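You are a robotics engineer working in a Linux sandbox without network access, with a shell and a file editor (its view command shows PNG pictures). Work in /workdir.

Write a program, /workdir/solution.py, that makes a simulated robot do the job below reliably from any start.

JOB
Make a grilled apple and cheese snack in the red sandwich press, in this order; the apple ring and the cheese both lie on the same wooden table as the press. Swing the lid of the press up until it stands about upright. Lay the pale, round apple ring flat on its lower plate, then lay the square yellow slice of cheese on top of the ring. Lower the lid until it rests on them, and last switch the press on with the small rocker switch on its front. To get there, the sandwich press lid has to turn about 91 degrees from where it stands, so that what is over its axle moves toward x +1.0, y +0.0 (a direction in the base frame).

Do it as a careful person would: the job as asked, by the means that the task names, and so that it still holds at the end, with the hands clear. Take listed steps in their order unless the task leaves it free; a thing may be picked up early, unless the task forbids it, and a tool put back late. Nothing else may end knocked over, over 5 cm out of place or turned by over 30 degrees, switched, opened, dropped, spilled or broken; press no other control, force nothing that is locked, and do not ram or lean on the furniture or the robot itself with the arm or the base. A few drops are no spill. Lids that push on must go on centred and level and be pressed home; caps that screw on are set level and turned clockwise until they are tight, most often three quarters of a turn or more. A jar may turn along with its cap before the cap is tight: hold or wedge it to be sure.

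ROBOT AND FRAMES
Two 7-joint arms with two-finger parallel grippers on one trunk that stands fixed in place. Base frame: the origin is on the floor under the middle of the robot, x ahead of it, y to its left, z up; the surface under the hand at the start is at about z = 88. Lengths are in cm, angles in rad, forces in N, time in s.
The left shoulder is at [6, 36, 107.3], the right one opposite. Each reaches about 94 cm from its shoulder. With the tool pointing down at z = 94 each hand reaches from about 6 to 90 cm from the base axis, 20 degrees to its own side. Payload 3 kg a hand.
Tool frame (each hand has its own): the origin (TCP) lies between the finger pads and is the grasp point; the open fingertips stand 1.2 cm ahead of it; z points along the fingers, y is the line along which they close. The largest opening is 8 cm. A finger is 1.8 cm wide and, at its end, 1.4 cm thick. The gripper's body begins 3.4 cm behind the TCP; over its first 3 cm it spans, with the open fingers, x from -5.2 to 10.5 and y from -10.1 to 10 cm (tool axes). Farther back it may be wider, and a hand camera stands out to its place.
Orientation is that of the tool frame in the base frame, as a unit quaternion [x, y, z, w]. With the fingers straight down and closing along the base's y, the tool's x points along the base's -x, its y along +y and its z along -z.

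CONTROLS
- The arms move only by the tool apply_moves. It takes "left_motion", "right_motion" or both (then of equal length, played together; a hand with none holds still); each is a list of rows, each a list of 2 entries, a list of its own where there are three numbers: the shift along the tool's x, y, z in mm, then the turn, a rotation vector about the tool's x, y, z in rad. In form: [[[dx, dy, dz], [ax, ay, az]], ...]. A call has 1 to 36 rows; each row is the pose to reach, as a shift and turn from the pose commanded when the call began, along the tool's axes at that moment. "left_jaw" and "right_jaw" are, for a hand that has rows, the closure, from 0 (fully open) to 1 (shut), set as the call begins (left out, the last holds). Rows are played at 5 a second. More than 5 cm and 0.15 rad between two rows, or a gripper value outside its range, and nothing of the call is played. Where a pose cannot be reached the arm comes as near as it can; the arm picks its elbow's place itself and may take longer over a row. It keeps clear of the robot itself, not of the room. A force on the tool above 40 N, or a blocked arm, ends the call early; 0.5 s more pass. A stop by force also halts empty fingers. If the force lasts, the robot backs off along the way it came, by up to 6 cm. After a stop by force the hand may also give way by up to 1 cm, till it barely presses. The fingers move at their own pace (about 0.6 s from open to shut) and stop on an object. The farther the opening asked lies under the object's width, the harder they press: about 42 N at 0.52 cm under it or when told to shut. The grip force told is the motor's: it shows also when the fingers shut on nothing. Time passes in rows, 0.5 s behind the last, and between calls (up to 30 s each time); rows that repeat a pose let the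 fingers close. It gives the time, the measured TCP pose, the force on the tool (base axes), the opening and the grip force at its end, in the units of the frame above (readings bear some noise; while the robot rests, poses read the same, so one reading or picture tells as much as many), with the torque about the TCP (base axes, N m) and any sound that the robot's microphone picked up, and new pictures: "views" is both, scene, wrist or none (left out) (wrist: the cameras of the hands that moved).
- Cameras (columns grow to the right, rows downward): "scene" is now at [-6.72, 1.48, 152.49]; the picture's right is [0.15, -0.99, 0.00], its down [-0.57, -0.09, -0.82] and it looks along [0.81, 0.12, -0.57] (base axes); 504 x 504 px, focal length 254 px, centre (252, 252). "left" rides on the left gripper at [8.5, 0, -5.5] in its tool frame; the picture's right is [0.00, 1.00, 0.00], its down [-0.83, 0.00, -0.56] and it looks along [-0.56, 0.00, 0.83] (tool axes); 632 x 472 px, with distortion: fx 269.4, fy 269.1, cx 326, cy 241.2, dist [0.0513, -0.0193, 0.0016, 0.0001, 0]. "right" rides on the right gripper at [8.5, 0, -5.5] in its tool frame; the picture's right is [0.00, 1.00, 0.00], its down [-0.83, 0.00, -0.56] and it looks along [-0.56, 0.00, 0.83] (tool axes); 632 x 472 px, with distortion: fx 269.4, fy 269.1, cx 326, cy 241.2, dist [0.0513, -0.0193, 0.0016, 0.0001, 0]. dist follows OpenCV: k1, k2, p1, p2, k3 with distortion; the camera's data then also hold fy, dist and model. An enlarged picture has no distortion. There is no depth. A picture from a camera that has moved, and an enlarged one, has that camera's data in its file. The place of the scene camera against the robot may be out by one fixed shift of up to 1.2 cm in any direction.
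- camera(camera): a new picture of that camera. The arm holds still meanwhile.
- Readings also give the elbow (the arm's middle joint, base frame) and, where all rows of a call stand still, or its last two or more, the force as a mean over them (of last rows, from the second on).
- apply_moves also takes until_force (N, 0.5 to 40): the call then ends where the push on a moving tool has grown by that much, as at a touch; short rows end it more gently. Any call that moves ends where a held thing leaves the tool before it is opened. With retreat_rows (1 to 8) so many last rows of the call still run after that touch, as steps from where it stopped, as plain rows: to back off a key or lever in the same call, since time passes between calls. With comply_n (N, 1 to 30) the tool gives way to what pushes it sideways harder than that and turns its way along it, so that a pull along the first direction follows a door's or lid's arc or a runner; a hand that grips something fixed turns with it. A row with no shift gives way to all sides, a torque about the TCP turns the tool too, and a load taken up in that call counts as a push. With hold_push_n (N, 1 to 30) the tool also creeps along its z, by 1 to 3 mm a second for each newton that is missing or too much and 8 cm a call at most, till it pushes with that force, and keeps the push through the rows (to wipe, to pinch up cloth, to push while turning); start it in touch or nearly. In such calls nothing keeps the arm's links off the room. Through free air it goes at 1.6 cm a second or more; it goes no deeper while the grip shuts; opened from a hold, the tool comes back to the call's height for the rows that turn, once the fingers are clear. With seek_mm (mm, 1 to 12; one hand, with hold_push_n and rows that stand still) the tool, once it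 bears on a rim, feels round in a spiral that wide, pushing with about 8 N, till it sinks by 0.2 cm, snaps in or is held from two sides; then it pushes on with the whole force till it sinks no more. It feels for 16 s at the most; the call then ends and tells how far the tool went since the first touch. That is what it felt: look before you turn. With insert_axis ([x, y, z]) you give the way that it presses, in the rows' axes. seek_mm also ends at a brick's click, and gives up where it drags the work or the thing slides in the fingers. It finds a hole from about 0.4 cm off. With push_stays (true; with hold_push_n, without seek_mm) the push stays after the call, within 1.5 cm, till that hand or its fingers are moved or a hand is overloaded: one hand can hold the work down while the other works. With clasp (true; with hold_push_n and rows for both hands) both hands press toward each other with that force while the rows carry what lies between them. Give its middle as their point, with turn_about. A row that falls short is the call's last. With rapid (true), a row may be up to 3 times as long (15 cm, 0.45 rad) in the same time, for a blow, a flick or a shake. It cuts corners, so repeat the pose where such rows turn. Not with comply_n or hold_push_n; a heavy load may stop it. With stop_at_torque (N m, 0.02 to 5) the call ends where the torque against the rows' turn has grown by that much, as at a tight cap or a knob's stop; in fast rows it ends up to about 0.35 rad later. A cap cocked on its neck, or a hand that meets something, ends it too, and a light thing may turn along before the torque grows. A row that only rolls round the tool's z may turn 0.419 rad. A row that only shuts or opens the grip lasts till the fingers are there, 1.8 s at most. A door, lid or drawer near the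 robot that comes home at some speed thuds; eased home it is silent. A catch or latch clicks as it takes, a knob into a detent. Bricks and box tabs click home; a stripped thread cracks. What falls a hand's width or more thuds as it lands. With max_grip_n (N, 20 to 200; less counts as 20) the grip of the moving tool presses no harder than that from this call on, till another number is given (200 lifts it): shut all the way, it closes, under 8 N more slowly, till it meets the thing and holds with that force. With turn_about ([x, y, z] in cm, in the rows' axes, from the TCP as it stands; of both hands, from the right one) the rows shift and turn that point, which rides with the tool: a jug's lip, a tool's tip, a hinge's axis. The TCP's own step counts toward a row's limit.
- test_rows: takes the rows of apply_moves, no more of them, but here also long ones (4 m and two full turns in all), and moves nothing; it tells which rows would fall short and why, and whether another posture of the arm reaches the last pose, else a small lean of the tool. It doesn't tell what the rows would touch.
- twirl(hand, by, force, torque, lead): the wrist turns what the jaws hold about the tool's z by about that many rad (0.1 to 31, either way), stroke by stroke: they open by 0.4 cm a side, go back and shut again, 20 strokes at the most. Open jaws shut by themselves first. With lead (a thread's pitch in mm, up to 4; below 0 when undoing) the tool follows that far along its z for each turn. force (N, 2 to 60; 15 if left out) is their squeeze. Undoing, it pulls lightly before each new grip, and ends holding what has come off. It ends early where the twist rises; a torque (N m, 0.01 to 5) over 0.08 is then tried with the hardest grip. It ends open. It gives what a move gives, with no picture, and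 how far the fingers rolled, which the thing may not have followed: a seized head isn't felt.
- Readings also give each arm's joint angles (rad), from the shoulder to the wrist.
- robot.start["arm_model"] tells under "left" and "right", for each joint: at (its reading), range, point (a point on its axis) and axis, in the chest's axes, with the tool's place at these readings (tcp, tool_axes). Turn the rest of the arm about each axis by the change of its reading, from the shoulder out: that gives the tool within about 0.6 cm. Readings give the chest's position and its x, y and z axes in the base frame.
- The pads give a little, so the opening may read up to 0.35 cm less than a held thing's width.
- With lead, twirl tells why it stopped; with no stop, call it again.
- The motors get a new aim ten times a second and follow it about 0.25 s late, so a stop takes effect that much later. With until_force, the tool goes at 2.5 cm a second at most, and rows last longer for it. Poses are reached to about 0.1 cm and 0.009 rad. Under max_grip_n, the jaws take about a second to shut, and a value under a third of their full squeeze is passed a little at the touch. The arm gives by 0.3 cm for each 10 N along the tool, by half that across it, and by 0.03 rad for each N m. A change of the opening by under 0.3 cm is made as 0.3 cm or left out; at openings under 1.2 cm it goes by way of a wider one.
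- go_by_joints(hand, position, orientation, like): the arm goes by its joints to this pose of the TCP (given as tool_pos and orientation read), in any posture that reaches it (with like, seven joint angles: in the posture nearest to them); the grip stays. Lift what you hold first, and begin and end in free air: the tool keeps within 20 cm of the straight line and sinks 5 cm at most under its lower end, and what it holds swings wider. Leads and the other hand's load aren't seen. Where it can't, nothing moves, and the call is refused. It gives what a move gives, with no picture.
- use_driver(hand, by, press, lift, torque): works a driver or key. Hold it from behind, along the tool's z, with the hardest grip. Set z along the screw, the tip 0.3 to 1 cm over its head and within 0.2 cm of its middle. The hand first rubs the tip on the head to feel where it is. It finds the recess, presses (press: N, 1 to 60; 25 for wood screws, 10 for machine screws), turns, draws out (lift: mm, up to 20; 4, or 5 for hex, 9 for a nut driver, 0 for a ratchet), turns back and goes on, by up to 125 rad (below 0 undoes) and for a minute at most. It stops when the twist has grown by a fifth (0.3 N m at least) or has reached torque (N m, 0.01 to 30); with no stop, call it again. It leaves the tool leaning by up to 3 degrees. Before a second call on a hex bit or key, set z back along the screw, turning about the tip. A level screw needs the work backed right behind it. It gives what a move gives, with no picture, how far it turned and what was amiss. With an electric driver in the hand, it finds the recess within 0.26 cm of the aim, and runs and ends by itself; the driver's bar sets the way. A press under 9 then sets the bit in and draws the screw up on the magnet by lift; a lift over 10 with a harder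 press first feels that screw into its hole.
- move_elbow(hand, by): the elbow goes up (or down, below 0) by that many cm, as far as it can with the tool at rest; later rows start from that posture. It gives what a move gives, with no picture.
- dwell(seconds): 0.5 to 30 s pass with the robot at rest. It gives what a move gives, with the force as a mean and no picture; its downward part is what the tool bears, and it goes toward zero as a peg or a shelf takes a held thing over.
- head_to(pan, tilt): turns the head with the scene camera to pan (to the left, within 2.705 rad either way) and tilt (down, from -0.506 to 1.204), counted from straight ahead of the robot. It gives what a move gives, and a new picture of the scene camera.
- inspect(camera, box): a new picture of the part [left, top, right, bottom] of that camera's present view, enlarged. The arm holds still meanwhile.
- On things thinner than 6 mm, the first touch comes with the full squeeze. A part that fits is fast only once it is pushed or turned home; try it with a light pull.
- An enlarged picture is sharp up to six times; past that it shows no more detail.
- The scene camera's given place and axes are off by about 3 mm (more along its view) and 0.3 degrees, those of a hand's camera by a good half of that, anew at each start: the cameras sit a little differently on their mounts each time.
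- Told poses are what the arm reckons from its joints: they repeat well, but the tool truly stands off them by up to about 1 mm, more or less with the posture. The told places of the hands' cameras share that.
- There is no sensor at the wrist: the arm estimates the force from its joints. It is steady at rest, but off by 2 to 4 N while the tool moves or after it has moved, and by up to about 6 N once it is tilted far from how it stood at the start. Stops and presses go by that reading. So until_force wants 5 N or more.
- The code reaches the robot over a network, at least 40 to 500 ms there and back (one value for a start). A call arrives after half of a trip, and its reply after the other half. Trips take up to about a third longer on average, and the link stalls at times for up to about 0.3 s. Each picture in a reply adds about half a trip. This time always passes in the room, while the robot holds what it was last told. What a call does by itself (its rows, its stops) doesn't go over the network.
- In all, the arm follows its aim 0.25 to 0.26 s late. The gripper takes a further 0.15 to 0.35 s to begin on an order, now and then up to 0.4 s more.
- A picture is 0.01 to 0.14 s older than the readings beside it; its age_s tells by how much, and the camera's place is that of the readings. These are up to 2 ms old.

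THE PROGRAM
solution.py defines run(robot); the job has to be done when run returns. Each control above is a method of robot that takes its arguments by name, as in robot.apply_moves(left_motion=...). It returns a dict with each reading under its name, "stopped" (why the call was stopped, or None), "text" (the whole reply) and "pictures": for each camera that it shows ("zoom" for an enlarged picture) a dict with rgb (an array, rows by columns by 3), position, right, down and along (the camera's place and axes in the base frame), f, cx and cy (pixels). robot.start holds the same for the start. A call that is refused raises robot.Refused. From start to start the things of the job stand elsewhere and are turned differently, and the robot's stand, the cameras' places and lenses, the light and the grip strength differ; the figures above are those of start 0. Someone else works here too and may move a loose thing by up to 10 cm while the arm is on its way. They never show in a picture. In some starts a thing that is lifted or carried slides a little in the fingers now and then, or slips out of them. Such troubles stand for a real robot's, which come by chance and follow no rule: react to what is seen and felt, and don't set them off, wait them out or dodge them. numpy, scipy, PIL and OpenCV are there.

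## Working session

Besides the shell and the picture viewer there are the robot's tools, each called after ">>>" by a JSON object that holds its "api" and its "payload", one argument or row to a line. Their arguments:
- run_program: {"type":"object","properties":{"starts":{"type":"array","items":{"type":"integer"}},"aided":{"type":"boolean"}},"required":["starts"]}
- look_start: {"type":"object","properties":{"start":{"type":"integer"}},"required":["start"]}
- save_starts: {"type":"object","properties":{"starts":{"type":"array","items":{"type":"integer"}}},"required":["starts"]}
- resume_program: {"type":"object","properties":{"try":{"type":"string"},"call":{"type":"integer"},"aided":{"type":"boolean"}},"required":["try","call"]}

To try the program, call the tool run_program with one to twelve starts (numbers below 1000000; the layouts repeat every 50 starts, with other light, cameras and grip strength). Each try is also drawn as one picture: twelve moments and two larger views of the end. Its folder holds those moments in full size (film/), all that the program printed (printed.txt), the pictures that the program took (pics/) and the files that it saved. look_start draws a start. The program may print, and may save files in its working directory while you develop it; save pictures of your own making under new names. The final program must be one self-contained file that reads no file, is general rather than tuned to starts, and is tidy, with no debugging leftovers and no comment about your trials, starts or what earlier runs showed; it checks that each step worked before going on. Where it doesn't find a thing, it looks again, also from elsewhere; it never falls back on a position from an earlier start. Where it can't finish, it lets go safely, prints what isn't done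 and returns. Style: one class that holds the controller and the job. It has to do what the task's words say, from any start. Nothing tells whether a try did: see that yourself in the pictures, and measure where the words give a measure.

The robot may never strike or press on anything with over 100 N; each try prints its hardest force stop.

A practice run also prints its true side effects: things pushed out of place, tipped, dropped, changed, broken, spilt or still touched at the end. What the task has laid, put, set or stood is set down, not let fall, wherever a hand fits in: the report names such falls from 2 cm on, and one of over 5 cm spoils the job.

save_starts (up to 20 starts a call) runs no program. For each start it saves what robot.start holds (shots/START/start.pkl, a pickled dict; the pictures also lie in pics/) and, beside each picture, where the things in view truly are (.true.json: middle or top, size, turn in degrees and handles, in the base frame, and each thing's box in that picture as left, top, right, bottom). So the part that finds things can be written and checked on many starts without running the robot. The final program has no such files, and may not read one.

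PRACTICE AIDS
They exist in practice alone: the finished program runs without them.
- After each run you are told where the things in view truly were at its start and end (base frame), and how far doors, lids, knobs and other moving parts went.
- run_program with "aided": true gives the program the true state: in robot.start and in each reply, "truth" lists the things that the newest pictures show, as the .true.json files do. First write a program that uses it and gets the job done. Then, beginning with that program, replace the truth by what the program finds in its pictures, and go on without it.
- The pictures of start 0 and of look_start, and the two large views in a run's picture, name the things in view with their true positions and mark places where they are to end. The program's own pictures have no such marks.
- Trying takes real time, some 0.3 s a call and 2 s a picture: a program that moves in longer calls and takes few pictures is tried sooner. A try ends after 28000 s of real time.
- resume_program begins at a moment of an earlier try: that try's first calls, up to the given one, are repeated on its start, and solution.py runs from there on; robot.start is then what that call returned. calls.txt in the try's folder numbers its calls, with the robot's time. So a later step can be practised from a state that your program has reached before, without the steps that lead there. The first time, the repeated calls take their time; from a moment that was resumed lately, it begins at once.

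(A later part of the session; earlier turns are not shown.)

```bash
cd /workdir; wc -l main.py; cat main.py
```

```text
693 main.py
"""Grill an apple ring with cheese: open the press, stack the food, close it, switch it on.

Lengths are in cm, angles in degrees, forces in N. A pose is (position, rotation matrix).
The press frame has its origin on the floor under the middle of the hinge, x toward the back.
"""
from itertools import combinations, product

import cv2
import numpy as np
from scipy.spatial.transform import Rotation

TABLE = 88.0
UP = np.array([0.0, 0.0, 1.0])
SIDE = {"left": 1, "right": -1}
SHOULDER = {"left": (6.0, 36.0), "right": (6.0, -36.0)}

# The press as rounded boxes: low corner, high corner, rounding, rides on the lid, is red.
PRESS = [
    ((-24.85, -14.85, 89.0), (-2.1, 14.85, 92.6), 1.65, False, True),     # base shell
    ((-23.65, -13.7, 92.4), (-3.25, 13.7, 93.55), 0.35, False, False),    # lower plate
    ((-24.85, -14.85, 95.55), (-2.1, 14.85, 100.05), 1.85, True, True),   # lid shell
    ((-23.65, -13.7, 94.8), (-3.25, 13.7, 95.8), 0.35, True, False),      # upper plate
    ((-31.1, -10.4, 95.5), (-29.0, 10.4, 97.6), 1.04, True, False),       # handle bar
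    ((-30.0, 9.35, 95.85), (-23.0, 11.45, 97.95), 1.04, True, False),     # its two arms
    ((-30.0, -11.45, 95.85), (-23.0, -9.35, 97.95), 1.04, True, False),
]
LOW, HIGH, ROUNDING, ON_LID, IS_RED = (np.array(column) for column in zip(*PRESS))
HINGE = np.array([0.0, 0.0, 95.1])
BAR = np.array([-30.05, 0.0, 96.55])
PLATE = np.array([-13.5, 0.0, 93.8])
ROCKER = np.array([-25.85, -11.0, 90.1])
LAMP = np.array([-25.0, -8.4, 90.8])
LID_UPRIGHT, LID_ON_FOOD = 100.0, 3.1

# Thickness, half the width of the yellow top, is square.
FOOD = {"apple ring": (0.6, 3.1, False), "cheese": (0.9, 3.24, True)}
GRASP_HEIGHT = 1.35
LEVELS = (TABLE + 0.9, PLATE[2], PLATE[2] + 0.6)    # the tops of the cheese, the plate and the ring on it

# The open hand in its tool frame, as boxes that reach back along the wrist.
HAND = np.array([
    ((-0.9, 4.0, -30), (0.9, 5.4, 1.2)), ((-0.9, -5.4, -30), (0.9, -4.0, 1.2)),
    ((-1.0, -6.7, -30), (1.0, 6.7, -1.2)), ((-1.85, -10.1, -30), (1.85, 10.1, -3.45)),
    ((-5.2, -2.0, -30), (3.2, 2.0, -4.4)), ((0.0, -1.3, -30), (10.6, 1.3, -4.8)),
])


class Cook:
    def __init__(self, robot):
        self.robot = robot
        self.state = robot.start
        self.aim = {hand: self.measured(hand) for hand in SIDE}
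        self.press = None      # x and y of the hinge, yaw, lid angle
        self.wood = {}         # hue of the table, for each camera
        self.stack = None      # where the ring lies on the plate
        self.away = []         # the hands that have left their parking places
        self.tries = dict.fromkeys(FOOD, 0)

    # ------------------------------------------------------------------ geometry

    @staticmethod
    def turn(axis, degrees):
        return Rotation.from_euler(axis, degrees, degrees=True).as_matrix()

    def pointing(self, pitch=90.0, yaw=0.0, roll=0.0):
        """Fingers `pitch` below level toward `yaw`; at no roll the camera is on the near side."""
        return self.turn("z", yaw) @ self.turn("y", pitch + 90) @ self.turn("z", roll)

    @staticmethod
    def backed(pose, distance):
        return pose[0] - distance * pose[1][:, 2], pose[1]

    @staticmethod
    def raised(pose, height):
        return pose[0] + height * UP, pose[1]

    @staticmethod
    def at_height(pose, z):
        return np.array([*pose[0][:2], z]), pose[1]

    @staticmethod
    def lean(pose):
        return np.linalg.norm(pose[1][:2, 2])

    @staticmethod
    def box_distance(points, low, high, rounding=0.0):
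        out = np.abs(points - (low + high) / 2) - (high - low) / 2 + rounding
        inside = np.minimum(out.max(-1, keepdims=True), 0)
        return (np.linalg.norm(np.maximum(out, 0), axis=-1, keepdims=True) + inside - rounding)[..., 0]

    def on_press(self, point):
        return np.asarray(point, float) @ self.turn("z", self.press[2]).T + [*self.press[:2], 0]

    def press_distance(self, points, press):
        """Signed distance of the points from each part of the press, as parts by points."""
        local = (points - [*press[:2], 0]) @ self.turn("z", press[2])
        local = np.where(ON_LID[:, None, None], (local - HINGE) @ self.turn("y", press[3]) + HINGE, local)
        return self.box_distance(local, LOW[:, None], HIGH[:, None], ROUNDING[:, None, None])

    # -------------------------------------------------------------------- motion

    def measured(self, hand):
        return (np.array(self.state[hand + "_tool_pos"], float),
                Rotation.from_quat(self.state[hand + "_orientation"]).as_matrix())

    def move(self, hand, *poses, step=4.0, hold=0, width=None, touching=False, **options):
        """Go through the poses, `step` cm a row. Tells whether the hand got there unstopped."""
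        path, (p, r) = [], self.aim[hand]
        for q, s in poses:
            spin = Rotation.from_matrix(r.T @ s).as_rotvec()
            count = max(1, int(np.ceil(max(np.linalg.norm(q - p) / step, np.linalg.norm(spin) / 0.13))))
            path += [(p + (q - p) * k, r @ Rotation.from_rotvec(spin * k).as_matrix())
                     for k in np.arange(1, count + 1) / count]
            p, r = q, s
        path += [(p, r)] * hold
        if width is not None:
            options[hand + "_jaw"] = 1 - width / 8
        for first in range(0, len(path), 36):
            (p, r), part = self.aim[hand], path[first:first + 36]
            rows = [[(10 * (q - p) @ r).tolist(), Rotation.from_matrix(r.T @ s).as_rotvec().tolist()]
                    for q, s in part]
            self.state = self.robot.apply_moves(**{hand + "_motion": rows}, **options)
            self.aim[hand] = part[-1]
            p, r = self.measured(hand)
            miss = np.linalg.norm(p - part[-1][0]) + 12 * Rotation.from_matrix(r.T @ part[-1][1]).magnitude()
            failed = bool(self.state["stopped"]) or miss > 2.0
            if failed or not touching:
                self.aim[hand] = p, r
            if failed:
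                return False
        return True

    def travel(self, hand, *poses, **options):
        if not self.move(hand, *poses, **options):
            raise RuntimeError(f"the {hand} hand did not get through ({self.state['stopped'] or 'out of reach'})")

    def set_width(self, hand, width, **options):
        self.move(hand, self.aim[hand], width=width, hold=6, touching=True, **options)
        return self.state[hand + "_grip_width"]

    def park(self, hand, outward=0.0):
        """Up and out to its own side, with the camera on the table in front of the press."""
        place = np.array([34.0, (36.0 + outward) * SIDE[hand], 130.0])
        ahead = self.on_press([-32, -4, TABLE]) - place
        slant = np.degrees(np.arctan2(np.hypot(*ahead[:2]), -ahead[2]))
        facing = self.pointing(min(90, 110 - slant), np.degrees(np.arctan2(ahead[1], ahead[0])))
        p, r = self.aim[hand]
        above = np.array([min(p[0], place[0] + 20), p[1], max(p[2], 122)])
        self.travel(hand, self.at_height((p, r), max(p[2], 110)), (above, self.half_upright(r)),
                    (place, facing), width=8.0)

    def withdraw(self):
        while self.away:
            self.park(self.away[-1])
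            self.away.pop()

    def half_upright(self, rotation):
        """Halfway between a rotation and fingers down, so that wide turns unwind the way they came."""
        spin = Rotation.from_matrix(self.pointing().T @ rotation).as_rotvec()
        return self.pointing() @ Rotation.from_rotvec(spin / 2).as_matrix()

    def bring(self, hand, pose, width=8.0):
        """Come down on a pose from above. The other hand makes room if that is on its side."""
        p, r = pose
        other, crossing = "right" if hand == "left" else "left", -SIDE[hand] * p[1]
        if crossing > 6:
            self.park(other, crossing)
        self.away = [other, hand] if crossing > 6 or other in self.away else [hand]
        above = np.array([np.clip(p[0], 36, 54), p[1], max(p[2], 122)])
        self.travel(hand, (above, self.half_upright(r)), self.at_height(pose, max(p[2], 110)), width=width, hold=1)
        self.travel(hand, pose, step=1, hold=2, until_force=12)

    # ------------------------------------------------------------------- cameras

    def look(self, camera):
        return dict(self.robot.camera(camera=camera)["pictures"][camera], camera=camera)

    @staticmethod
    def lens(picture):
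        matrix = np.array([[picture["f"], 0, picture["cx"] - 0.5],
                           [0, picture.get("fy", picture["f"]), picture["cy"] - 0.5], [0, 0, 1]])
        axes = np.array([picture["right"], picture["down"], picture["along"]], float)
        return matrix, np.array(picture.get("dist", np.zeros(5)), float), axes

    def rays(self, picture, pixels):
        matrix, distortion, axes = self.lens(picture)
        flat = cv2.undistortPoints(pixels.reshape(-1, 1, 2), matrix, distortion)[:, 0]
        rays = np.c_[flat, np.ones(len(flat))] @ axes
        return rays / np.linalg.norm(rays, axis=1, keepdims=True)

    def colours(self, picture, points):
        """The colour that the picture shows at each point of a grid; black where out of view."""
        matrix, (k1, k2, p1, p2, k3), axes = self.lens(picture)
        x, y, depth = np.moveaxis((points - picture["position"]) @ axes.T, -1, 0)
        x, y = x / np.maximum(depth, 1e-3), y / np.maximum(depth, 1e-3)
        r = np.minimum(x * x + y * y, 3.0)
        gain = 1 + r * (k1 + r * (k2 + r * k3))
        u = (x * gain + 2 * p1 * x * y + p2 * (r + 2 * x * x)) * matrix[0, 0] + matrix[0, 2]
        v = (y * gain + 2 * p2 * x * y + p1 * (r + 2 * y * y)) * matrix[1, 1] + matrix[1, 2]
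        pixels = np.where((r < 3.0)[..., None], np.stack([u, v], -1), -9).astype(np.float32)
        smooth = cv2.GaussianBlur(picture["rgb"].astype(np.float32), (0, 0), 0.8)
        return cv2.remap(smooth, pixels, None, cv2.INTER_LINEAR)

    @staticmethod
    def grid(centre, radius, cell):
        """A level square of points around the centre, x along the columns and y along the rows."""
        ticks = np.arange(-radius, radius + cell / 2, cell)
        return np.stack([*np.meshgrid(ticks, ticks), np.zeros((len(ticks),) * 2)], -1) + centre

    @staticmethod
    def red(colours):
        r, g, b = np.moveaxis(colours, -1, 0)
        return (r > 30) & (g < 0.58 * r) & (g - b < 0.28 * (r - b))

    def yellow(self, picture, colours):
        r, g, b = np.moveaxis(colours, -1, 0)
        hue = self.wood[picture["camera"]][0]
        return (g - b - hue * (r - b) > 0.028 * (r + 40)) & (r - b > 0.12 * r) & (r > 50)

    def learn_wood(self, picture):
        """Note the table's colour in this camera, against which food and crockery stand out."""
        colours = self.colours(picture, self.grid(self.on_press([-38, -8, TABLE]), 14, 0.5)).reshape(-1, 3)
        r, g, b = colours[(colours[:, 0] > 60) & (colours[:, 0] < 250)].T
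        if len(r) > 300:
            self.wood[picture["camera"]] = np.median((g - b) / np.maximum(r - b, 1)), np.median(1 - b / r)

    # ----------------------------------------------------------- finding the press

    def outline_rays(self, picture, press):
        """Sight lines along red or black edges near the press: origin, direction, outward, is red."""
        image = cv2.GaussianBlur(picture["rgb"].astype(np.float32), (0, 0), 0.8)
        gx, gy = cv2.Sobel(image, -1, 1, 0), cv2.Sobel(image, -1, 0, 1)
        v, u = np.nonzero(cv2.Canny(gx.astype(np.int16), gy.astype(np.int16), 25, 50, L2gradient=True))
        pixels = np.c_[u, v].astype(float)
        middle = np.array([*press[:2], 0]) + self.turn("z", press[2]) @ [-13, 0, 103] - picture["position"]
        near = np.flatnonzero(np.linalg.norm(np.cross(middle, self.rays(picture, pixels)), axis=1) < 31)
        near = near[::1 + len(near) // 12000]
        pixels, v, u = pixels[near], v[near], u[near]
        strength = np.hypot(gx, gy)
        channel = strength[v, u].argmax(1)
        normal = np.c_[gx[v, u, channel], gy[v, u, channel]] / strength[v, u, channel][:, None]

        def at(field, offset):
            return cv2.remap(field, (pixels + offset * normal)[None].astype(np.float32), None, cv2.INTER_LINEAR)[0]

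        before, peak, after = (at(strength.max(2), offset) for offset in (-1, 0, 1))
        shift = (before - after) / np.minimum(2 * (before - 2 * peak + after), -1e-6)
        pixels += normal * np.clip(shift, -0.7, 0.7)[:, None]
        rays = self.rays(picture, pixels)
        outward = np.cross(self.rays(picture, pixels + normal[:, ::-1] * [1, -1]), rays)
        outward /= np.linalg.norm(outward, axis=1, keepdims=True)
        outward *= np.sign(((self.rays(picture, pixels + normal) - rays) * outward).sum(1, keepdims=True))
        found = []
        for sign in (1, -1):
            inner, outer = at(image, -2.5 * sign), at(image, 2.5 * sign)
            warmth = inner[:, 0] - inner[:, 1]
            red = self.red(inner) & ~self.red(outer)
            black = ((inner[:, 0] < 110) & (warmth < 22) & (outer[:, 0] > inner[:, 0] + 15)
                     & (outer[:, 0] - outer[:, 1] > warmth + 12))
            origin = np.broadcast_to(picture["position"], rays.shape)
            found.append(np.c_[origin, rays, sign * outward, red][red | black])
        found = np.concatenate(found)
        return found[::1 + len(found) // 1000]

    def outline_misfit(self, lines, press):
        """By how much each sight line misses grazing the press, where, and on which part."""
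        origin, ray, outward, red = lines[:, :3], lines[:, 3:6], lines[:, 6:9], lines[:, 9] > 0
        depth = np.full((len(PRESS), len(lines), 1), 64.0)
        for stride in 32 / 2.0 ** np.arange(11):
            points = origin + ray * depth
            slope = self.press_distance(points + 0.01 * ray, press) - self.press_distance(points, press)
            depth -= stride * np.sign(slope)[..., None]
        miss = self.press_distance(points, press)
        points = points + outward * (1 - miss)[..., None]
        fits = (IS_RED[:, None] == red) & (self.press_distance(points, press) > 0.8)
        miss = np.where(fits, miss, 50.0)
        index = np.abs(miss).argmin(0), np.arange(len(lines))
        return miss[index], points[index], index

    def fit_press(self, pictures, guess, tolerances=(1, 0.6, 0.4, 0.25, 0.2, 0.15, 0.15), any_lid=False):
        """Shift the model until its outline lies on the pictures' edges; keep it if enough do."""
        press = np.array(guess, float)
        lines = np.concatenate([self.outline_rays(picture, press) for picture in pictures])
        if len(lines) < 100:
            return False
        if any_lid:
            press[3] = max(range(0, 101, 4), key=lambda lid: np.exp(
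                -self.outline_misfit(lines[::3], [*press[:3], lid])[0] ** 2).sum())
        for tolerance in tolerances:
            miss, points, index = self.outline_misfit(lines, press)
            weight = 1 / (1 + (miss / tolerance) ** 2) ** 2
< truncated lines 294-414 >
...ntrast / 0.25).mean((0, 2)) * possible
            best = score.reshape(count, brood).argmax(1) + brood * np.arange(count)
            best = best[np.argsort(-score[best])[:keep]]
            feet, turns = feet[best], turns[best]
        self.share = (contrast[:, best[0]] > 0.1).mean(1)
        return (feet[0], turns[0]) if (contrast[:, best[0]] > 0.1).mean() > 0.76 else None

    def spot_anywhere(self, pictures, name):
        """Where two cameras agree on a piece: on the ring in the press, on the plate or on the table."""
        places = [(self.on_press(PLATE), 12), (self.on_press([-30, -4, TABLE]), 42)]
        if name == "cheese" and self.stack is not None:
            places.insert(0, (self.stack, 9))
        for centre, radius in places:
            found = filter(None, (self.spot(picture, name, centre, radius) for picture in pictures))
            for one, other in combinations(found, 2):
                if np.linalg.norm(one[0] - other[0]) < 2.5:
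                    return one
        return None

    def search(self, name):
        """Look from above for a piece that is hidden, leans, or lies against the other one."""
        for x, y in ((-32, 0), (-43, 0), (-30, -22), (-30, 22)):
            place = self.on_press([x, y, 112])
            hand, pictures = "left" if place[1] > 0 else "right", []
            self.bring(hand, (place - [0, 10 * SIDE[hand], 0], self.pointing()))
            for side in (-10, 10):
                self.travel(hand, (place + [0, side * SIDE[hand], 0], self.pointing()), hold=2)
                pictures.append(self.look(hand))
            self.withdraw()
            found = self.fit_piece(pictures, name, place + [8, 0, 0])
            if found:
                return found
        raise RuntimeError(f"the {name} was not found")

    def obstacles(self, pictures, centre):
        """The top points of what stands around a piece: the press, crockery and the other piece."""
        ground = TABLE if centre[2] < PLATE[2] - 0.5 else PLATE[2]
        grid = self.grid([*centre[:2], ground], 16, 0.5)
        beside = np.linalg.norm((grid - centre)[..., :2], axis=-1) > 4.5
        food = sum(self.yellow(picture, self.colours(picture, grid + 0.7 * UP)) for picture in pictures) >= 2
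        top, footing = np.where(food & beside, ground + 0.9, 0), None
        for height in np.arange(0.75, 14, 0.5):
            layer = grid + height * UP
            pale, bare = 0, False
            for picture in pictures:
                colours = self.colours(picture, layer)
                r, g, b = np.moveaxis(colours, -1, 0)
                saturation = (r - b) / np.maximum(r, 1) / self.wood[picture["camera"]][1]
                pale = pale + ((saturation < 0.7) & (r > 110))
                bare = bare | ((saturation > 0.85) & (r > 60) & (g > 0.6 * r)) | self.yellow(picture, colours)
            solid = (pale >= 2) & ~bare & beside
            if footing is None:
                footing = cv2.dilate(solid.astype(np.uint8), np.ones((11, 11), np.uint8)) > 0
            press = self.press_distance(layer.reshape(-1, 3), self.press).min(0).reshape(top.shape) < 0
            top[solid & footing | press] = ground + height + 0.25
        return np.c_[grid[top > 0][:, :2], top[top > 0]]

    def grasp(self, piece, angle, offset):
        """Fingers down on two sides of a piece, their tips as low as what it lies on allows."""
        (foot, rotation), lean, facing = piece, self.lean(piece), self.pointing(yaw=angle)
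        floors = [level for level in LEVELS if level < foot[2] + 0.3 - 2 * lean]
        height = max(TABLE, *floors, foot[2] - 0.3 - lean ** 2) + GRASP_HEIGHT
        return self.at_height((foot + 0.3 * rotation[:, 2] + offset * facing[:, 0], facing), height)

    def choose_grasp(self, piece, square, obstacles):
        """The hand's yaw and offset that close along a level line with the most room, and that room."""
        if square:
            edges = [np.degrees(np.arctan2(-x, y)) for x, y, _ in (*piece[1].T[:2], *-piece[1].T[:2])]
            options = [(edge + skew, offset, 0.06 * abs(skew) + (0.35 + self.lean(piece)) * abs(offset))
                       for edge, skew, offset in product(edges, (0, -7, 7, -13, 13), (0, -1, 1, -1.8, 1.8))]
        else:
            options = [(angle, 0, 0) for angle in range(-120, 121, 10)]
        rated = []
        for angle, offset, cost in options:
            place, facing = self.grasp(piece, angle, offset)
            room = self.box_distance((obstacles - place) @ facing, HAND[:, :1], HAND[:, 1:]).min(initial=1.5)
            cost += 0.004 * abs(angle) + 4 * abs(piece[1][:, 2] @ facing[:, 1])
            rated.append((abs(angle) <= 120, room - cost, angle, offset, room))
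        return max(rated)[2:]

    # ------------------------------------------------------------------- the lid

    def handle_pose(self, hand, lid):
        """The fingers across the handle bar, with the camera outward, at this angle of the lid."""
        bar = HINGE + self.turn("y", lid) @ (BAR - HINGE + [0, 5.5 * SIDE[hand], 0])
        facing = self.pointing(np.interp(lid, [40, 100], [55, 30]), self.press[2], 90 * SIDE[hand])
        return self.backed((self.on_press(bar), facing), -0.2)

    def swing_lid(self, goal):
        """Take the handle loosely, so that it can turn in the fingers, and lead it to the goal."""
        hand = "left" if self.press[1] > -1 else "right"
        self.bring(hand, self.backed(self.handle_pose(hand, self.press[3]), 11), width=4.2)
        if not self.fit_press([self.look(hand)], self.press):
            return
        start = np.clip(self.press[3], 0, LID_UPRIGHT)
        grasp = self.handle_pose(hand, start)
        self.travel(hand, self.backed(grasp, 4))
        reached = self.move(hand, grasp, step=0.5, until_force=10, touching=True)
        if reached and 1.6 < self.set_width(hand, 0.0, max_grip_n=20) < 2.8:
            self.set_width(hand, 2.65)
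            last = goal if goal > start else goal + 6
            eased = start + (last - start) * (1 - np.cos(np.linspace(0, np.pi, 36))) / 2
            led = self.move(hand, *[self.handle_pose(hand, lid) for lid in eased], touching=True)
            if led and goal < start:
                self.move(hand, self.handle_pose(hand, goal - 2.3), step=0.25, width=3.6, touching=True)
        self.set_width(hand, 4.4)
        self.travel(hand, self.backed(self.aim[hand], 11), step=2)

    def open_lid(self):
        self.swing_lid(LID_UPRIGHT)
        self.survey()
        return self.press[3] > 85

    def close_lid(self):
        self.swing_lid(LID_ON_FOOD)
        self.survey()
        return self.press[3] < LID_ON_FOOD + 2

    # ------------------------------------------------------------------ the food

    def holding(self, hand):
        return self.set_width(hand, 0.0, max_grip_n=20) > 4.8

    def slide_clear(self, hand, piece, obstacles):
        """Set the shut fingertips on a piece that is hemmed in, and draw it into the open."""
        ways = [self.turn("z", angle) @ [5.0, 0, 0] for angle in range(0, 360, 15)]
        way = max((way for way in ways if (piece[0] + way)[0] > self.press[0] - 48), default=ways[0],
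                  key=lambda way: sum(np.linalg.norm((obstacles - piece[0] - k * way)[:, :2], axis=1).min(initial=9)
                                      for k in (0.5, 1)))
        angle, _, _ = self.choose_grasp((piece[0] + UP, np.eye(3)), False, obstacles)
        touch = piece[0] + 1.2 * UP, self.pointing(yaw=angle)
        self.travel(hand, self.at_height(self.aim[hand], touch[0][2] + 11), step=2)
        self.travel(hand, self.raised(touch, 11), width=0.3, hold=3)
        if self.move(hand, self.raised(touch, 2 + 4 * self.lean(piece)), step=1, hold=2, until_force=8):
            self.move(hand, touch, step=0.15, until_force=5)
            p, r = self.aim[hand]
            self.move(hand, (p + way, r), step=0.4, hold_push_n=5)
        self.travel(hand, self.raised(self.aim[hand], 9), step=2)

    def pick(self, hand, name, pictures, piece):
        """Take a piece by its edges, looking again on the way down. Gives its pose in the tool frame."""
        *choice, _ = self.choose_grasp(piece, name == "cheese", self.obstacles(pictures, piece[0]))
        self.bring(hand, self.raised(self.grasp(piece, *choice), 11))
        for height in (3.0, 0.0):
            picture = self.look(hand)
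            seen = self.trace(picture, name, piece)
            if not seen or np.linalg.norm(seen[0] - piece[0]) > 1 + height:
                return None
            piece = seen
            if height:
                obstacles = self.obstacles(pictures + [picture], piece[0])
                *choice, room = self.choose_grasp(piece, name == "cheese", obstacles)
                self.travel(hand, self.raised(self.grasp(piece, *choice), 11))
            grasp = self.grasp(piece, *choice)
            if room > -0.1:
                self.move(hand, self.raised(grasp, height), step=1 if height else 0.4, hold=2, until_force=8)
            if self.aim[hand][0][2] > grasp[0][2] + height + 0.6:
                self.slide_clear(hand, piece, obstacles)
                return None
        p, r = self.measured(hand)
        if self.holding(hand):
            return (piece[0] - p) @ r, r.T @ piece[1]
        self.set_width(hand, 8.0)
        return None

    def lowering(self, held, goal):
        """The hand's poses that tip a held piece over its lowest edge until it lies flat at the goal."""
        facing, lean = self.pointing(yaw=self.press[2]), self.lean(held)
        downhill = facing @ held[1][:, 2] * [1, 1, 0] / max(lean, 0.01)
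        arc = [goal - facing @ held[0] + 3.3 * ((1 - np.cos(tilt)) * downhill + np.sin(tilt) * UP)
               for tilt in np.linspace(0, np.arcsin(lean), 1 + int(6 * lean))[::-1]]
        return [self.at_height((p, facing), max(p[2] + 0.05, goal[2] + 1.3)) for p in arc]

    def put(self, hand, held, goal):
        """Carry the held piece over the goal and set it down there, or else on what is under it."""
        poses = self.lowering(held, goal)
        over = self.raised(poses[0], 2.0)
        for _ in range(3):
            arrived = self.move(hand, self.at_height(self.aim[hand], over[0][2]), over, step=2, hold=2)
            kept = self.holding(hand)
            if arrived or not kept:
                break
        if kept:
            if not arrived:
                poses = [self.at_height(self.aim[hand], TABLE + GRASP_HEIGHT)]
            if not self.move(hand, *poses, step=0.4, hold=2, until_force=6 + 14 * self.lean(held)):
                self.move(hand, poses[-1], step=0.2, hold=2, until_force=6)
        self.set_width(hand, 8.0)
        self.travel(hand, self.raised(self.aim[hand], 9), step=2, hold=2)

    def lay(self, name, pictures, goal, tolerance):
        """Move a piece to the goal. Gives where it is then seen to lie, if that is near enough."""
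        self.tries[name] += 1
        piece = (self.tries[name] % 3 and self.spot_anywhere(pictures, name)) or self.search(name)
        hand = min(SIDE, key=lambda h: max(np.linalg.norm(p[:2] - SHOULDER[h]) for p in (piece[0], goal)))
        held = self.pick(hand, name, pictures, piece)
        if held is None:
            return None
        self.put(hand, held, goal)
        seen = self.trace(self.look(hand), name, (goal, self.turn("z", self.press[2])))
        return seen[0] if seen and np.linalg.norm(seen[0] - goal) < tolerance else None

    def lay_ring(self):
        pictures = self.survey()
        foot = self.lay("apple ring", pictures, self.on_press(PLATE), 1.8)
        self.stack = None if foot is None else foot + FOOD["apple ring"][0] * UP
        return foot is not None

    def lay_cheese(self):
        pictures = self.survey()
        ring = self.spot_anywhere(pictures, "apple ring")
        if self.stack is None or (ring and np.linalg.norm((ring[0] - self.stack)[:2]) > 1.5):
            self.lay_ring()
            return False
        if self.lay("cheese", pictures, self.stack, 1.2) is None:
            return False
        self.survey()
        return True

    # ---------------------------------------------------------------- the switch

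    def lamp_lit(self, hand):
        self.bring(hand, (self.on_press([-40, LAMP[1], 102]), self.pointing(yaw=self.press[2])))
        picture = self.look(hand)
        self.fit_press([picture], self.press)
        y, z = np.meshgrid(np.arange(-2, 2.01, 0.1), np.arange(-0.5, 0.51, 0.1))
        white = self.colours(picture, self.on_press(LAMP + np.stack([0 * y, y, z], -1))).min(-1)
        self.glow = white[:, 12:29].max(), np.median(white, axis=1).max()
        return white[:, 12:29].max() > np.median(white, axis=1).max() + 55

    def switch_on(self):
        """With one fingertip, from under the handle, press the rocker's lower half till it clicks."""
        def tip(ahead, down=0.0):
            return (self.on_press(ROCKER + [ahead - 1.13, -4.36, 1.45 - down]),
                    self.pointing(32, self.press[2] - 8, 160))

        self.bring("left", self.backed(tip(-1), 10))
        self.fit_press([self.look("left")], self.press)
        if self.move("left", self.backed(tip(-1), 10), tip(-1), step=1, hold=1, until_force=8):
            force = 0.0
            for depth in np.arange(0.1, 2.0, 0.15):
                pushed = self.move("left", tip(depth, 0.03 * min(force, 14)), step=0.3, hold=1, touching=True)
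                force = -self.state["left_contact_force"][0]
                if not pushed or force > 27 or "click" in self.state["text"]:
                    break
        self.travel("left", tip(-1), self.backed(tip(-1), 10), step=1.5)
        return self.lamp_lit("left")

    # ------------------------------------------------------------------- the job

    def get_ready(self):
        self.find_press()
        for hand in SIDE:
            self.park(hand)
        self.survey()
        return True

    def persist(self, step, attempts):
        """Repeat a step until it has seen that it worked."""
        for _ in range(attempts):
            try:
                self.withdraw()
                if step():
                    return True
            except (RuntimeError, self.robot.Refused) as trouble:
                print(f"Trouble: {trouble}.")
        return False

    def cook(self):
        steps = [("find the press", self.get_ready, 2), ("open the lid", self.open_lid, 4),
                 ("lay the apple ring on the plate", self.lay_ring, 10),
                 ("lay the cheese on the ring", self.lay_cheese, 10),
                 ("lower the lid", self.close_lid, 4), ("switch the press on", self.switch_on, 3)]
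        while steps and self.persist(*steps[0][1:]):
            steps.pop(0)
        self.persist(lambda: True, 2)
        print(f"Not done: {'; '.join(step[0] for step in steps)}." if steps
              else "The snack is in the press and the press is on.")


def run(robot):
    Cook(robot).cook()
```

```bash
cd /workdir; cat dbg.py; cat sm.sh; ls; ls runs | tail -30
```

```text
# ---- development logging only
import pickle, time
_out=[]
def _p(*a): _out.append(' '.join(map(str,a)))
class _Proxy:
    def __init__(s,r): s.r=r; s.start=r.start; s.Refused=r.Refused; s.n=0; s.T={}; s.log=[]; s.note(r.start)
    def note(s,o):
        for t in o.get('truth') or []: s.T[t['name']]=t
    def __getattr__(s,k):
        def f(**kw):
            o=getattr(s.r,k)(**kw); s.n+=1; s.note(o)
            if k=='apply_moves':
                for h in SIDE:
                    if h+'_motion' in kw:
                        _p(f"#{s.n} t={o['time']:.0f} {h[0]} n={len(kw[h+'_motion'])} {o[h+'_tool_pos']} F{o[h+'_contact_force']} w={o[h+'_grip_width']} g={o[h+'_grip_force']} q={np.round(o[h+'_joint angles'],1).tolist()}",
                              'STOP '+str(o['stopped']) if o['stopped'] else '', ' '.join(l for l in o['text'].split('\n') if 'sound' in l or 'heard' in l or 'short' in l))
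            return o
        return f
def _wrap(name,show):
    g=getattr(Cook,name)
    def f(self,*a,**k):
        t=time.process_time(); o=g(self,*a,**k); m=show(self,o,*a,**k)
        if m: _p('   >',name,m,'(%.1fs)'%(time.process_time()-t))
        return o
    setattr(Cook,name,f)
_r=lambda x:np.round(np.array(x,float),2).tolist()
def _fit(c,o,pics,*a,**k):
    l=c.robot.T.get('sandwich press lid'); tr=[*l['pivot'][:2],np.degrees(np.arctan2(-l['axis'][0],l['axis'][1])),l['now']] if l else None
    c.robot.log.append(('fit',[p.get('n') for p in pics],tr))
    return f"{o} {[p['camera'][0] for p in pics]} {_r(c.press) if c.press is not None else None} err {_r(c.press-tr) if tr and c.press is not None else None} q {_r(getattr(c,'quality',0))}"
def _yaw(o): return np.degrees(np.arctan2(o[1][1,0],o[1][0,0]))
def _mid(o,name): return o[0]+o[1][:,2]*FOOD[name][0]/2
def _true(c,name): return c.robot.T.get('apple ring' if name=='apple ring' else 'raclette cheese')
def _spot(c,o,pic,name,centre,radius):
    t=_true(c,name)
    c.robot.log.append(('spot',pic.get('n'),name,centre,radius,t,dict(c.wood)))
    if o is None: return None if radius<=12 else f"{name} {pic['camera']} r{radius} NONE true {t and t['centre']}"
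    return f"{name} {pic['camera']} r{radius} {_r(o[0])} e={c.least:.2f}"+(f" err {_r(_mid(o,name)-t['centre'])} dyaw {(_yaw(o)-t['yaw']+45)%90-45:.0f}" if t else '')
def _trace(c,o,pic,name,pose):
    t=_true(c,name)
    c.robot.log.append(('trace',pic.get('n'),name,pose,t))
    s=f"{name} {pic['camera']} share {c.share:.2f} "+(f"{_r(o[0])} moved {_r((o[0]-pose[0])[:2])} yaw {_yaw(o):.0f}" if o else f"NONE at {_r(pose[0])}")
    if t: s+=f" err {_r(_mid(o or pose,name)-t['centre'])} tyaw {t['yaw']}"
    return s
def _piece(c,o,pics,name,centre):
    t=_true(c,name)
    c.robot.log.append(('piece',[p.get('n') for p in pics],name,centre,t,dict(c.wood)))
    return f"{name} share {_r(getattr(c,'share',0))} "+(f"{_r(_mid(o,name))} normal {_r(o[1][:,2])}" if o else "NONE")+f" true {t and t['centre']}"
_wrap('fit_piece',_piece)
def _look(c,o,cam): o['n']=c.robot.n
_wrap('fit_press',_fit); _wrap('spot',_spot); _wrap('look',_look); _wrap('trace',_trace)
_wrap('choose_grasp',lambda c,o,*a:f"{_r(o[:2])} room {o[2]:.2f} n={len(a[-1])}")
_wrap('slide_clear',lambda c,o,*a:"done")
_wrap('lamp_lit',lambda c,o,*a:f"{o} {_r(c.glow)} true {c.robot.T.get('sandwich press switch',{}).get('now')}")
def run(robot):
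    p=_Proxy(robot)
    try: Cook(p).cook()
    finally: pickle.dump(p.log,open('log.pkl','wb')); open('log.txt','w').write('\n'.join(_out)+'\n')
#!/bin/bash
# short digest of tries
for d in "$@"; do echo "== $d $(cat $d/printed.txt | tr '\n' ' ')"; grep -E "STOP|NONE|False|heard|lamp" $d/log.txt | grep -v "None err None" | sed -E 's/q=\[[^]]*\]//; s/; the commanded pose is now the measured one//; s/\([0-9.]+s\)//' | cut -c1-190; done
base.py
dbg.py
ev.py
ex1.py
ex2.py
ex3.py
ex4.py
ex5.py
ex6.py
ex7.py
ex8.py
geo.py
kin.py
lst.py
main.py
main_v1.py
main_v2.py
mont.py
parts.pkl
patch1.py
patch2.py
patch3.py
patch4.py
per.py
pics
runs
shots
sm.sh
solution.py
start0
sw.pkl
t1.py
t10.py
t11.py
t12.py
t13.py
t14.py
t15.py
t16.py
t17.py
t18.py
t19.py
t2.py
t20.py
t21.py
t3.py
t4.py
t5.py
t6.py
t7.py
t8.py
t9.py
v
viz.py
014_start124
015_start106
015_start107
015_start110
015_start112
015_start123
015_start124
016_start101
016_start104
016_start105
016_start111
016_start113
016_start114
016_start115
016_start123
016_start133
016_start160
017_start105
017_start106
017_start110
017_start111
017_start151
017_start154
018_start105
018_start106
018_start151
018_start154
019_start105
019_start151
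019_start154
```

```bash
cd /workdir; sed -n 290,418p main.py
```

```text
            miss, points, index = self.outline_misfit(lines, press)
            weight = 1 / (1 + (miss / tolerance) ** 2) ** 2
            here = self.press_distance(points, press)[index]
            slopes = np.array([self.press_distance(points, press + nudge)[index] - here
                               for nudge in 0.01 * np.eye(4)]) / 0.01
            press -= np.linalg.solve(slopes * weight @ slopes.T + 0.3 * np.eye(4), slopes * weight @ miss)
        close = np.abs(miss) < 0.35
        self.quality = close.mean(), (close & ON_LID[index[0]]).sum() / len(lines), len(lines)
        if close.mean() < 0.17:
            return False
        self.press = press
        return True

    def find_press(self):
        """The shut press is the one red patch of its size; the hand cameras then fix its pose."""
        for head in (None, (0.0, 0.7), (0.5, 0.7), (-0.5, 0.7)):
            if head:
                self.robot.head_to(pan=head[0], tilt=head[1])
            hands = [self.look(hand) for hand in SIDE]
            for picture in [self.look("scene")] + hands:
                grid = self.grid([65, 0, 98.5], 60, 0.5)
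                mask = self.red(self.colours(picture, grid)).astype(np.uint8)
                for contour in cv2.findContours(mask, cv2.RETR_EXTERNAL, cv2.CHAIN_APPROX_SIMPLE)[0]:
                    centre, size, angle = cv2.minAreaRect(contour)
                    if not 450 < cv2.contourArea(contour) / 4 < 1100 or max(size) / 2 > 42:
                        continue
                    yaw = (angle + 45) % 90 - 45
                    hinge = grid[0, 0] + [centre[0] / 2, centre[1] / 2, 0] + self.turn("z", yaw) @ [13.5, 0, 0]
                    if self.fit_press(hands, [*hinge[:2], yaw, 0], (3, 2, 2, 1.5, 1, 1, 0.6, 0.4, 0.3, 0.2)):
                        return
        raise RuntimeError("the sandwich press was not found")

    def survey(self):
        """With both hands parked, look from all sides and bring the press's pose up to date."""
        self.withdraw()
        pictures = [self.look(camera) for camera in ("left", "right", "scene")]
        if not (self.fit_press(pictures[:2], self.press, any_lid=True)
                or self.fit_press(pictures[:2], self.press, (6, 5, 4, 3, 2, 2, 1.5, 1, 0.6, 0.4, 0.2))):
            self.find_press()
        for picture in pictures:
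            self.learn_wood(picture)
        return pictures

    # ------------------------------------------------------------ finding the food

    def spot(self, picture, name, centre, radius):
        """Look for a yellow patch of a piece's shape at the centre's height. Gives its underside's pose."""
        thickness, half, square = FOOD[name]
        cell, fill = 0.15, 0.98 if square else 0.79
        grid = self.grid(centre, radius, cell)
        top = self.colours(picture, grid + thickness * UP)
        mask = self.yellow(picture, top)
        if square:
            mask &= self.yellow(picture, self.colours(picture, grid + 0.2 * UP))
        mask = cv2.morphologyEx(mask.astype(np.uint8), cv2.MORPH_OPEN, np.ones((3, 3), np.uint8))
        best, least = None, 1.0
        for contour in cv2.findContours(mask, cv2.RETR_EXTERNAL, cv2.CHAIN_APPROX_SIMPLE)[0]:
            hull = cv2.convexHull(contour)
            middle, size, yaw = cv2.minAreaRect(hull)
            if min(size) * cell < 4:
                continue
            covered = cv2.contourArea(hull)
            error = np.linalg.norm([np.log(covered / fill * (cell / half / 2) ** 2) / 0.35,
                                    np.log(size[0] / size[1]) / 0.3, (covered / size[0] / size[1] - fill) / 0.11,
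                                    (1 - cv2.contourArea(contour) / covered) / 0.3])
            foot = grid[0, 0] + [middle[0] * cell, middle[1] * cell, 0]
            out = np.linalg.norm(grid - foot, axis=-1)
            holed = np.median(top[out < 0.7, 1]) < 0.955 * np.median(top[abs(out - 1.4) < 0.25, 1])
            if error < least and holed != square:
                best, least = (foot, self.turn("z", yaw)), error
        self.least = least
        return best

    def edge_contrast(self, picture, name, feet, rotations, gap, scale=1.0):
        """Along a piece's outline in each pose: how much paler it is inside, and the colour there."""
        thickness, half, square = FOOD[name]
        angles = np.radians(np.arange(3, 360, 6))
        spokes = normals = np.c_[np.cos(angles), np.sin(angles), 0 * angles]
        if square:
            spokes = spokes / np.abs(spokes).max(1, keepdims=True)
            normals = np.trunc(spokes)
        axes = np.swapaxes(rotations, -1, -2)
        rim, out, up = feet[:, None] + scale * half * spokes @ axes, normals @ axes, thickness * axes[..., 2:, :]
        side_shows = square & (((picture["position"] - rim) * out).sum(-1, keepdims=True) > 0)
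        inner = self.colours(picture, rim + up - gap * out)
        outer = self.colours(picture, rim + up * ~side_shows + gap * out)
        return np.maximum(np.log((inner + 25) / (outer + 25)) @ [-0.5, 2, -0.5], 0), inner

    def trace(self, picture, name, pose):
        """In a close picture, slide the piece's outline onto the edges near where it is expected."""
        foot, rotation = pose
        for reach, cell, gap, skew, scales in ((3.0, 0.2, 0.28, 5, [1]),
                                               (0.35, 0.05, 0.14, 1, np.linspace(0.91, 1.06, 6))):
            feet, tried = self.grid(foot, reach, cell).reshape(-1, 3), []
            for angle, scale in product(skew * np.arange(-3, 4) if name == "cheese" else [0], scales):
                turned = rotation @ self.turn("z", angle)
                contrast, _ = self.edge_contrast(picture, name, feet, turned, gap, scale)
                score = np.tanh(contrast / 0.25).mean(1)
                tried.append((score.max(), (contrast[score.argmax()] > 0.1).mean(), feet[score.argmax()], turned))
            _, share, foot, rotation = max(tried, key=lambda entry: entry[0])
        self.share = share
        _, inner = self.edge_contrast(picture, name, foot[None], rotation, 0.4)
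        cornered = name != "cheese" or self.yellow(picture, inner).mean() > 0.6
        return (foot, rotation) if share > 0.8 and cornered else None

    def fit_piece(self, pictures, name, centre):
        """From two close pictures, find a piece at any height and tilt: the best guesses breed."""
        feet = np.concatenate([self.grid([*centre[:2], z], 30, 1.5) for z in TABLE + np.arange(0.5, 8, 2)])
        feet = feet[np.all([self.yellow(picture, self.colours(picture, feet)) for picture in pictures], 0)]
        if len(feet) == 0:
            return None
        random = np.random.default_rng(self.tries[name])
        feet = random.choice(feet, 400)
        turns = Rotation.from_euler("zyz", random.uniform(0, [360, 65, 360], (400, 3)), degrees=True).as_matrix()
        for gap, keep in zip(np.geomspace(1.2, 0.16, 40), np.geomspace(400, 12, 40).astype(int)):
            count, brood = len(feet), 4000 // len(feet)
            nudge = (random.normal(0, gap, (count, brood, 6)) * np.linspace(0, 1, brood)[:, None]).reshape(-1, 6)
            feet = feet.repeat(brood, 0) + nudge[:, :3]
            turns = Rotation.from_rotvec(nudge[:, 3:] / 2).as_matrix() @ turns.repeat(brood, 0)
            edges = [self.edge_contrast(picture, name, feet, turns, gap) for picture in pictures]
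            contrast = np.array([step * self.yellow(p, inner) for p, (step, inner) in zip(pictures, edges)])
            possible = (turns[:, 2, 2] > 0.2) & (feet[:, 2] - 3.3 * np.hypot(*turns[:, :2, 2].T) > TABLE - 0.8)
            score = np.tanh(contrast / 0.25).mean((0, 2)) * possible
            best = score.reshape(count, brood).argmax(1) + brood * np.arange(count)
            best = best[np.argsort(-score[best])[:keep]]
            feet, turns = feet[best], turns[best]
        self.share = (contrast[:, best[0]] > 0.1).mean(1)
        return (feet[0], turns[0]) if (contrast[:, best[0]] > 0.1).mean() > 0.76 else None
```

```bash
cd /workdir; cat main.py dbg.py > solution.py; cp main.py main_v3.py; python -c "import ast;ast.parse(open('solution.py').read())"; awk 'length>120' main.py | wc -l
```

```text
0
```

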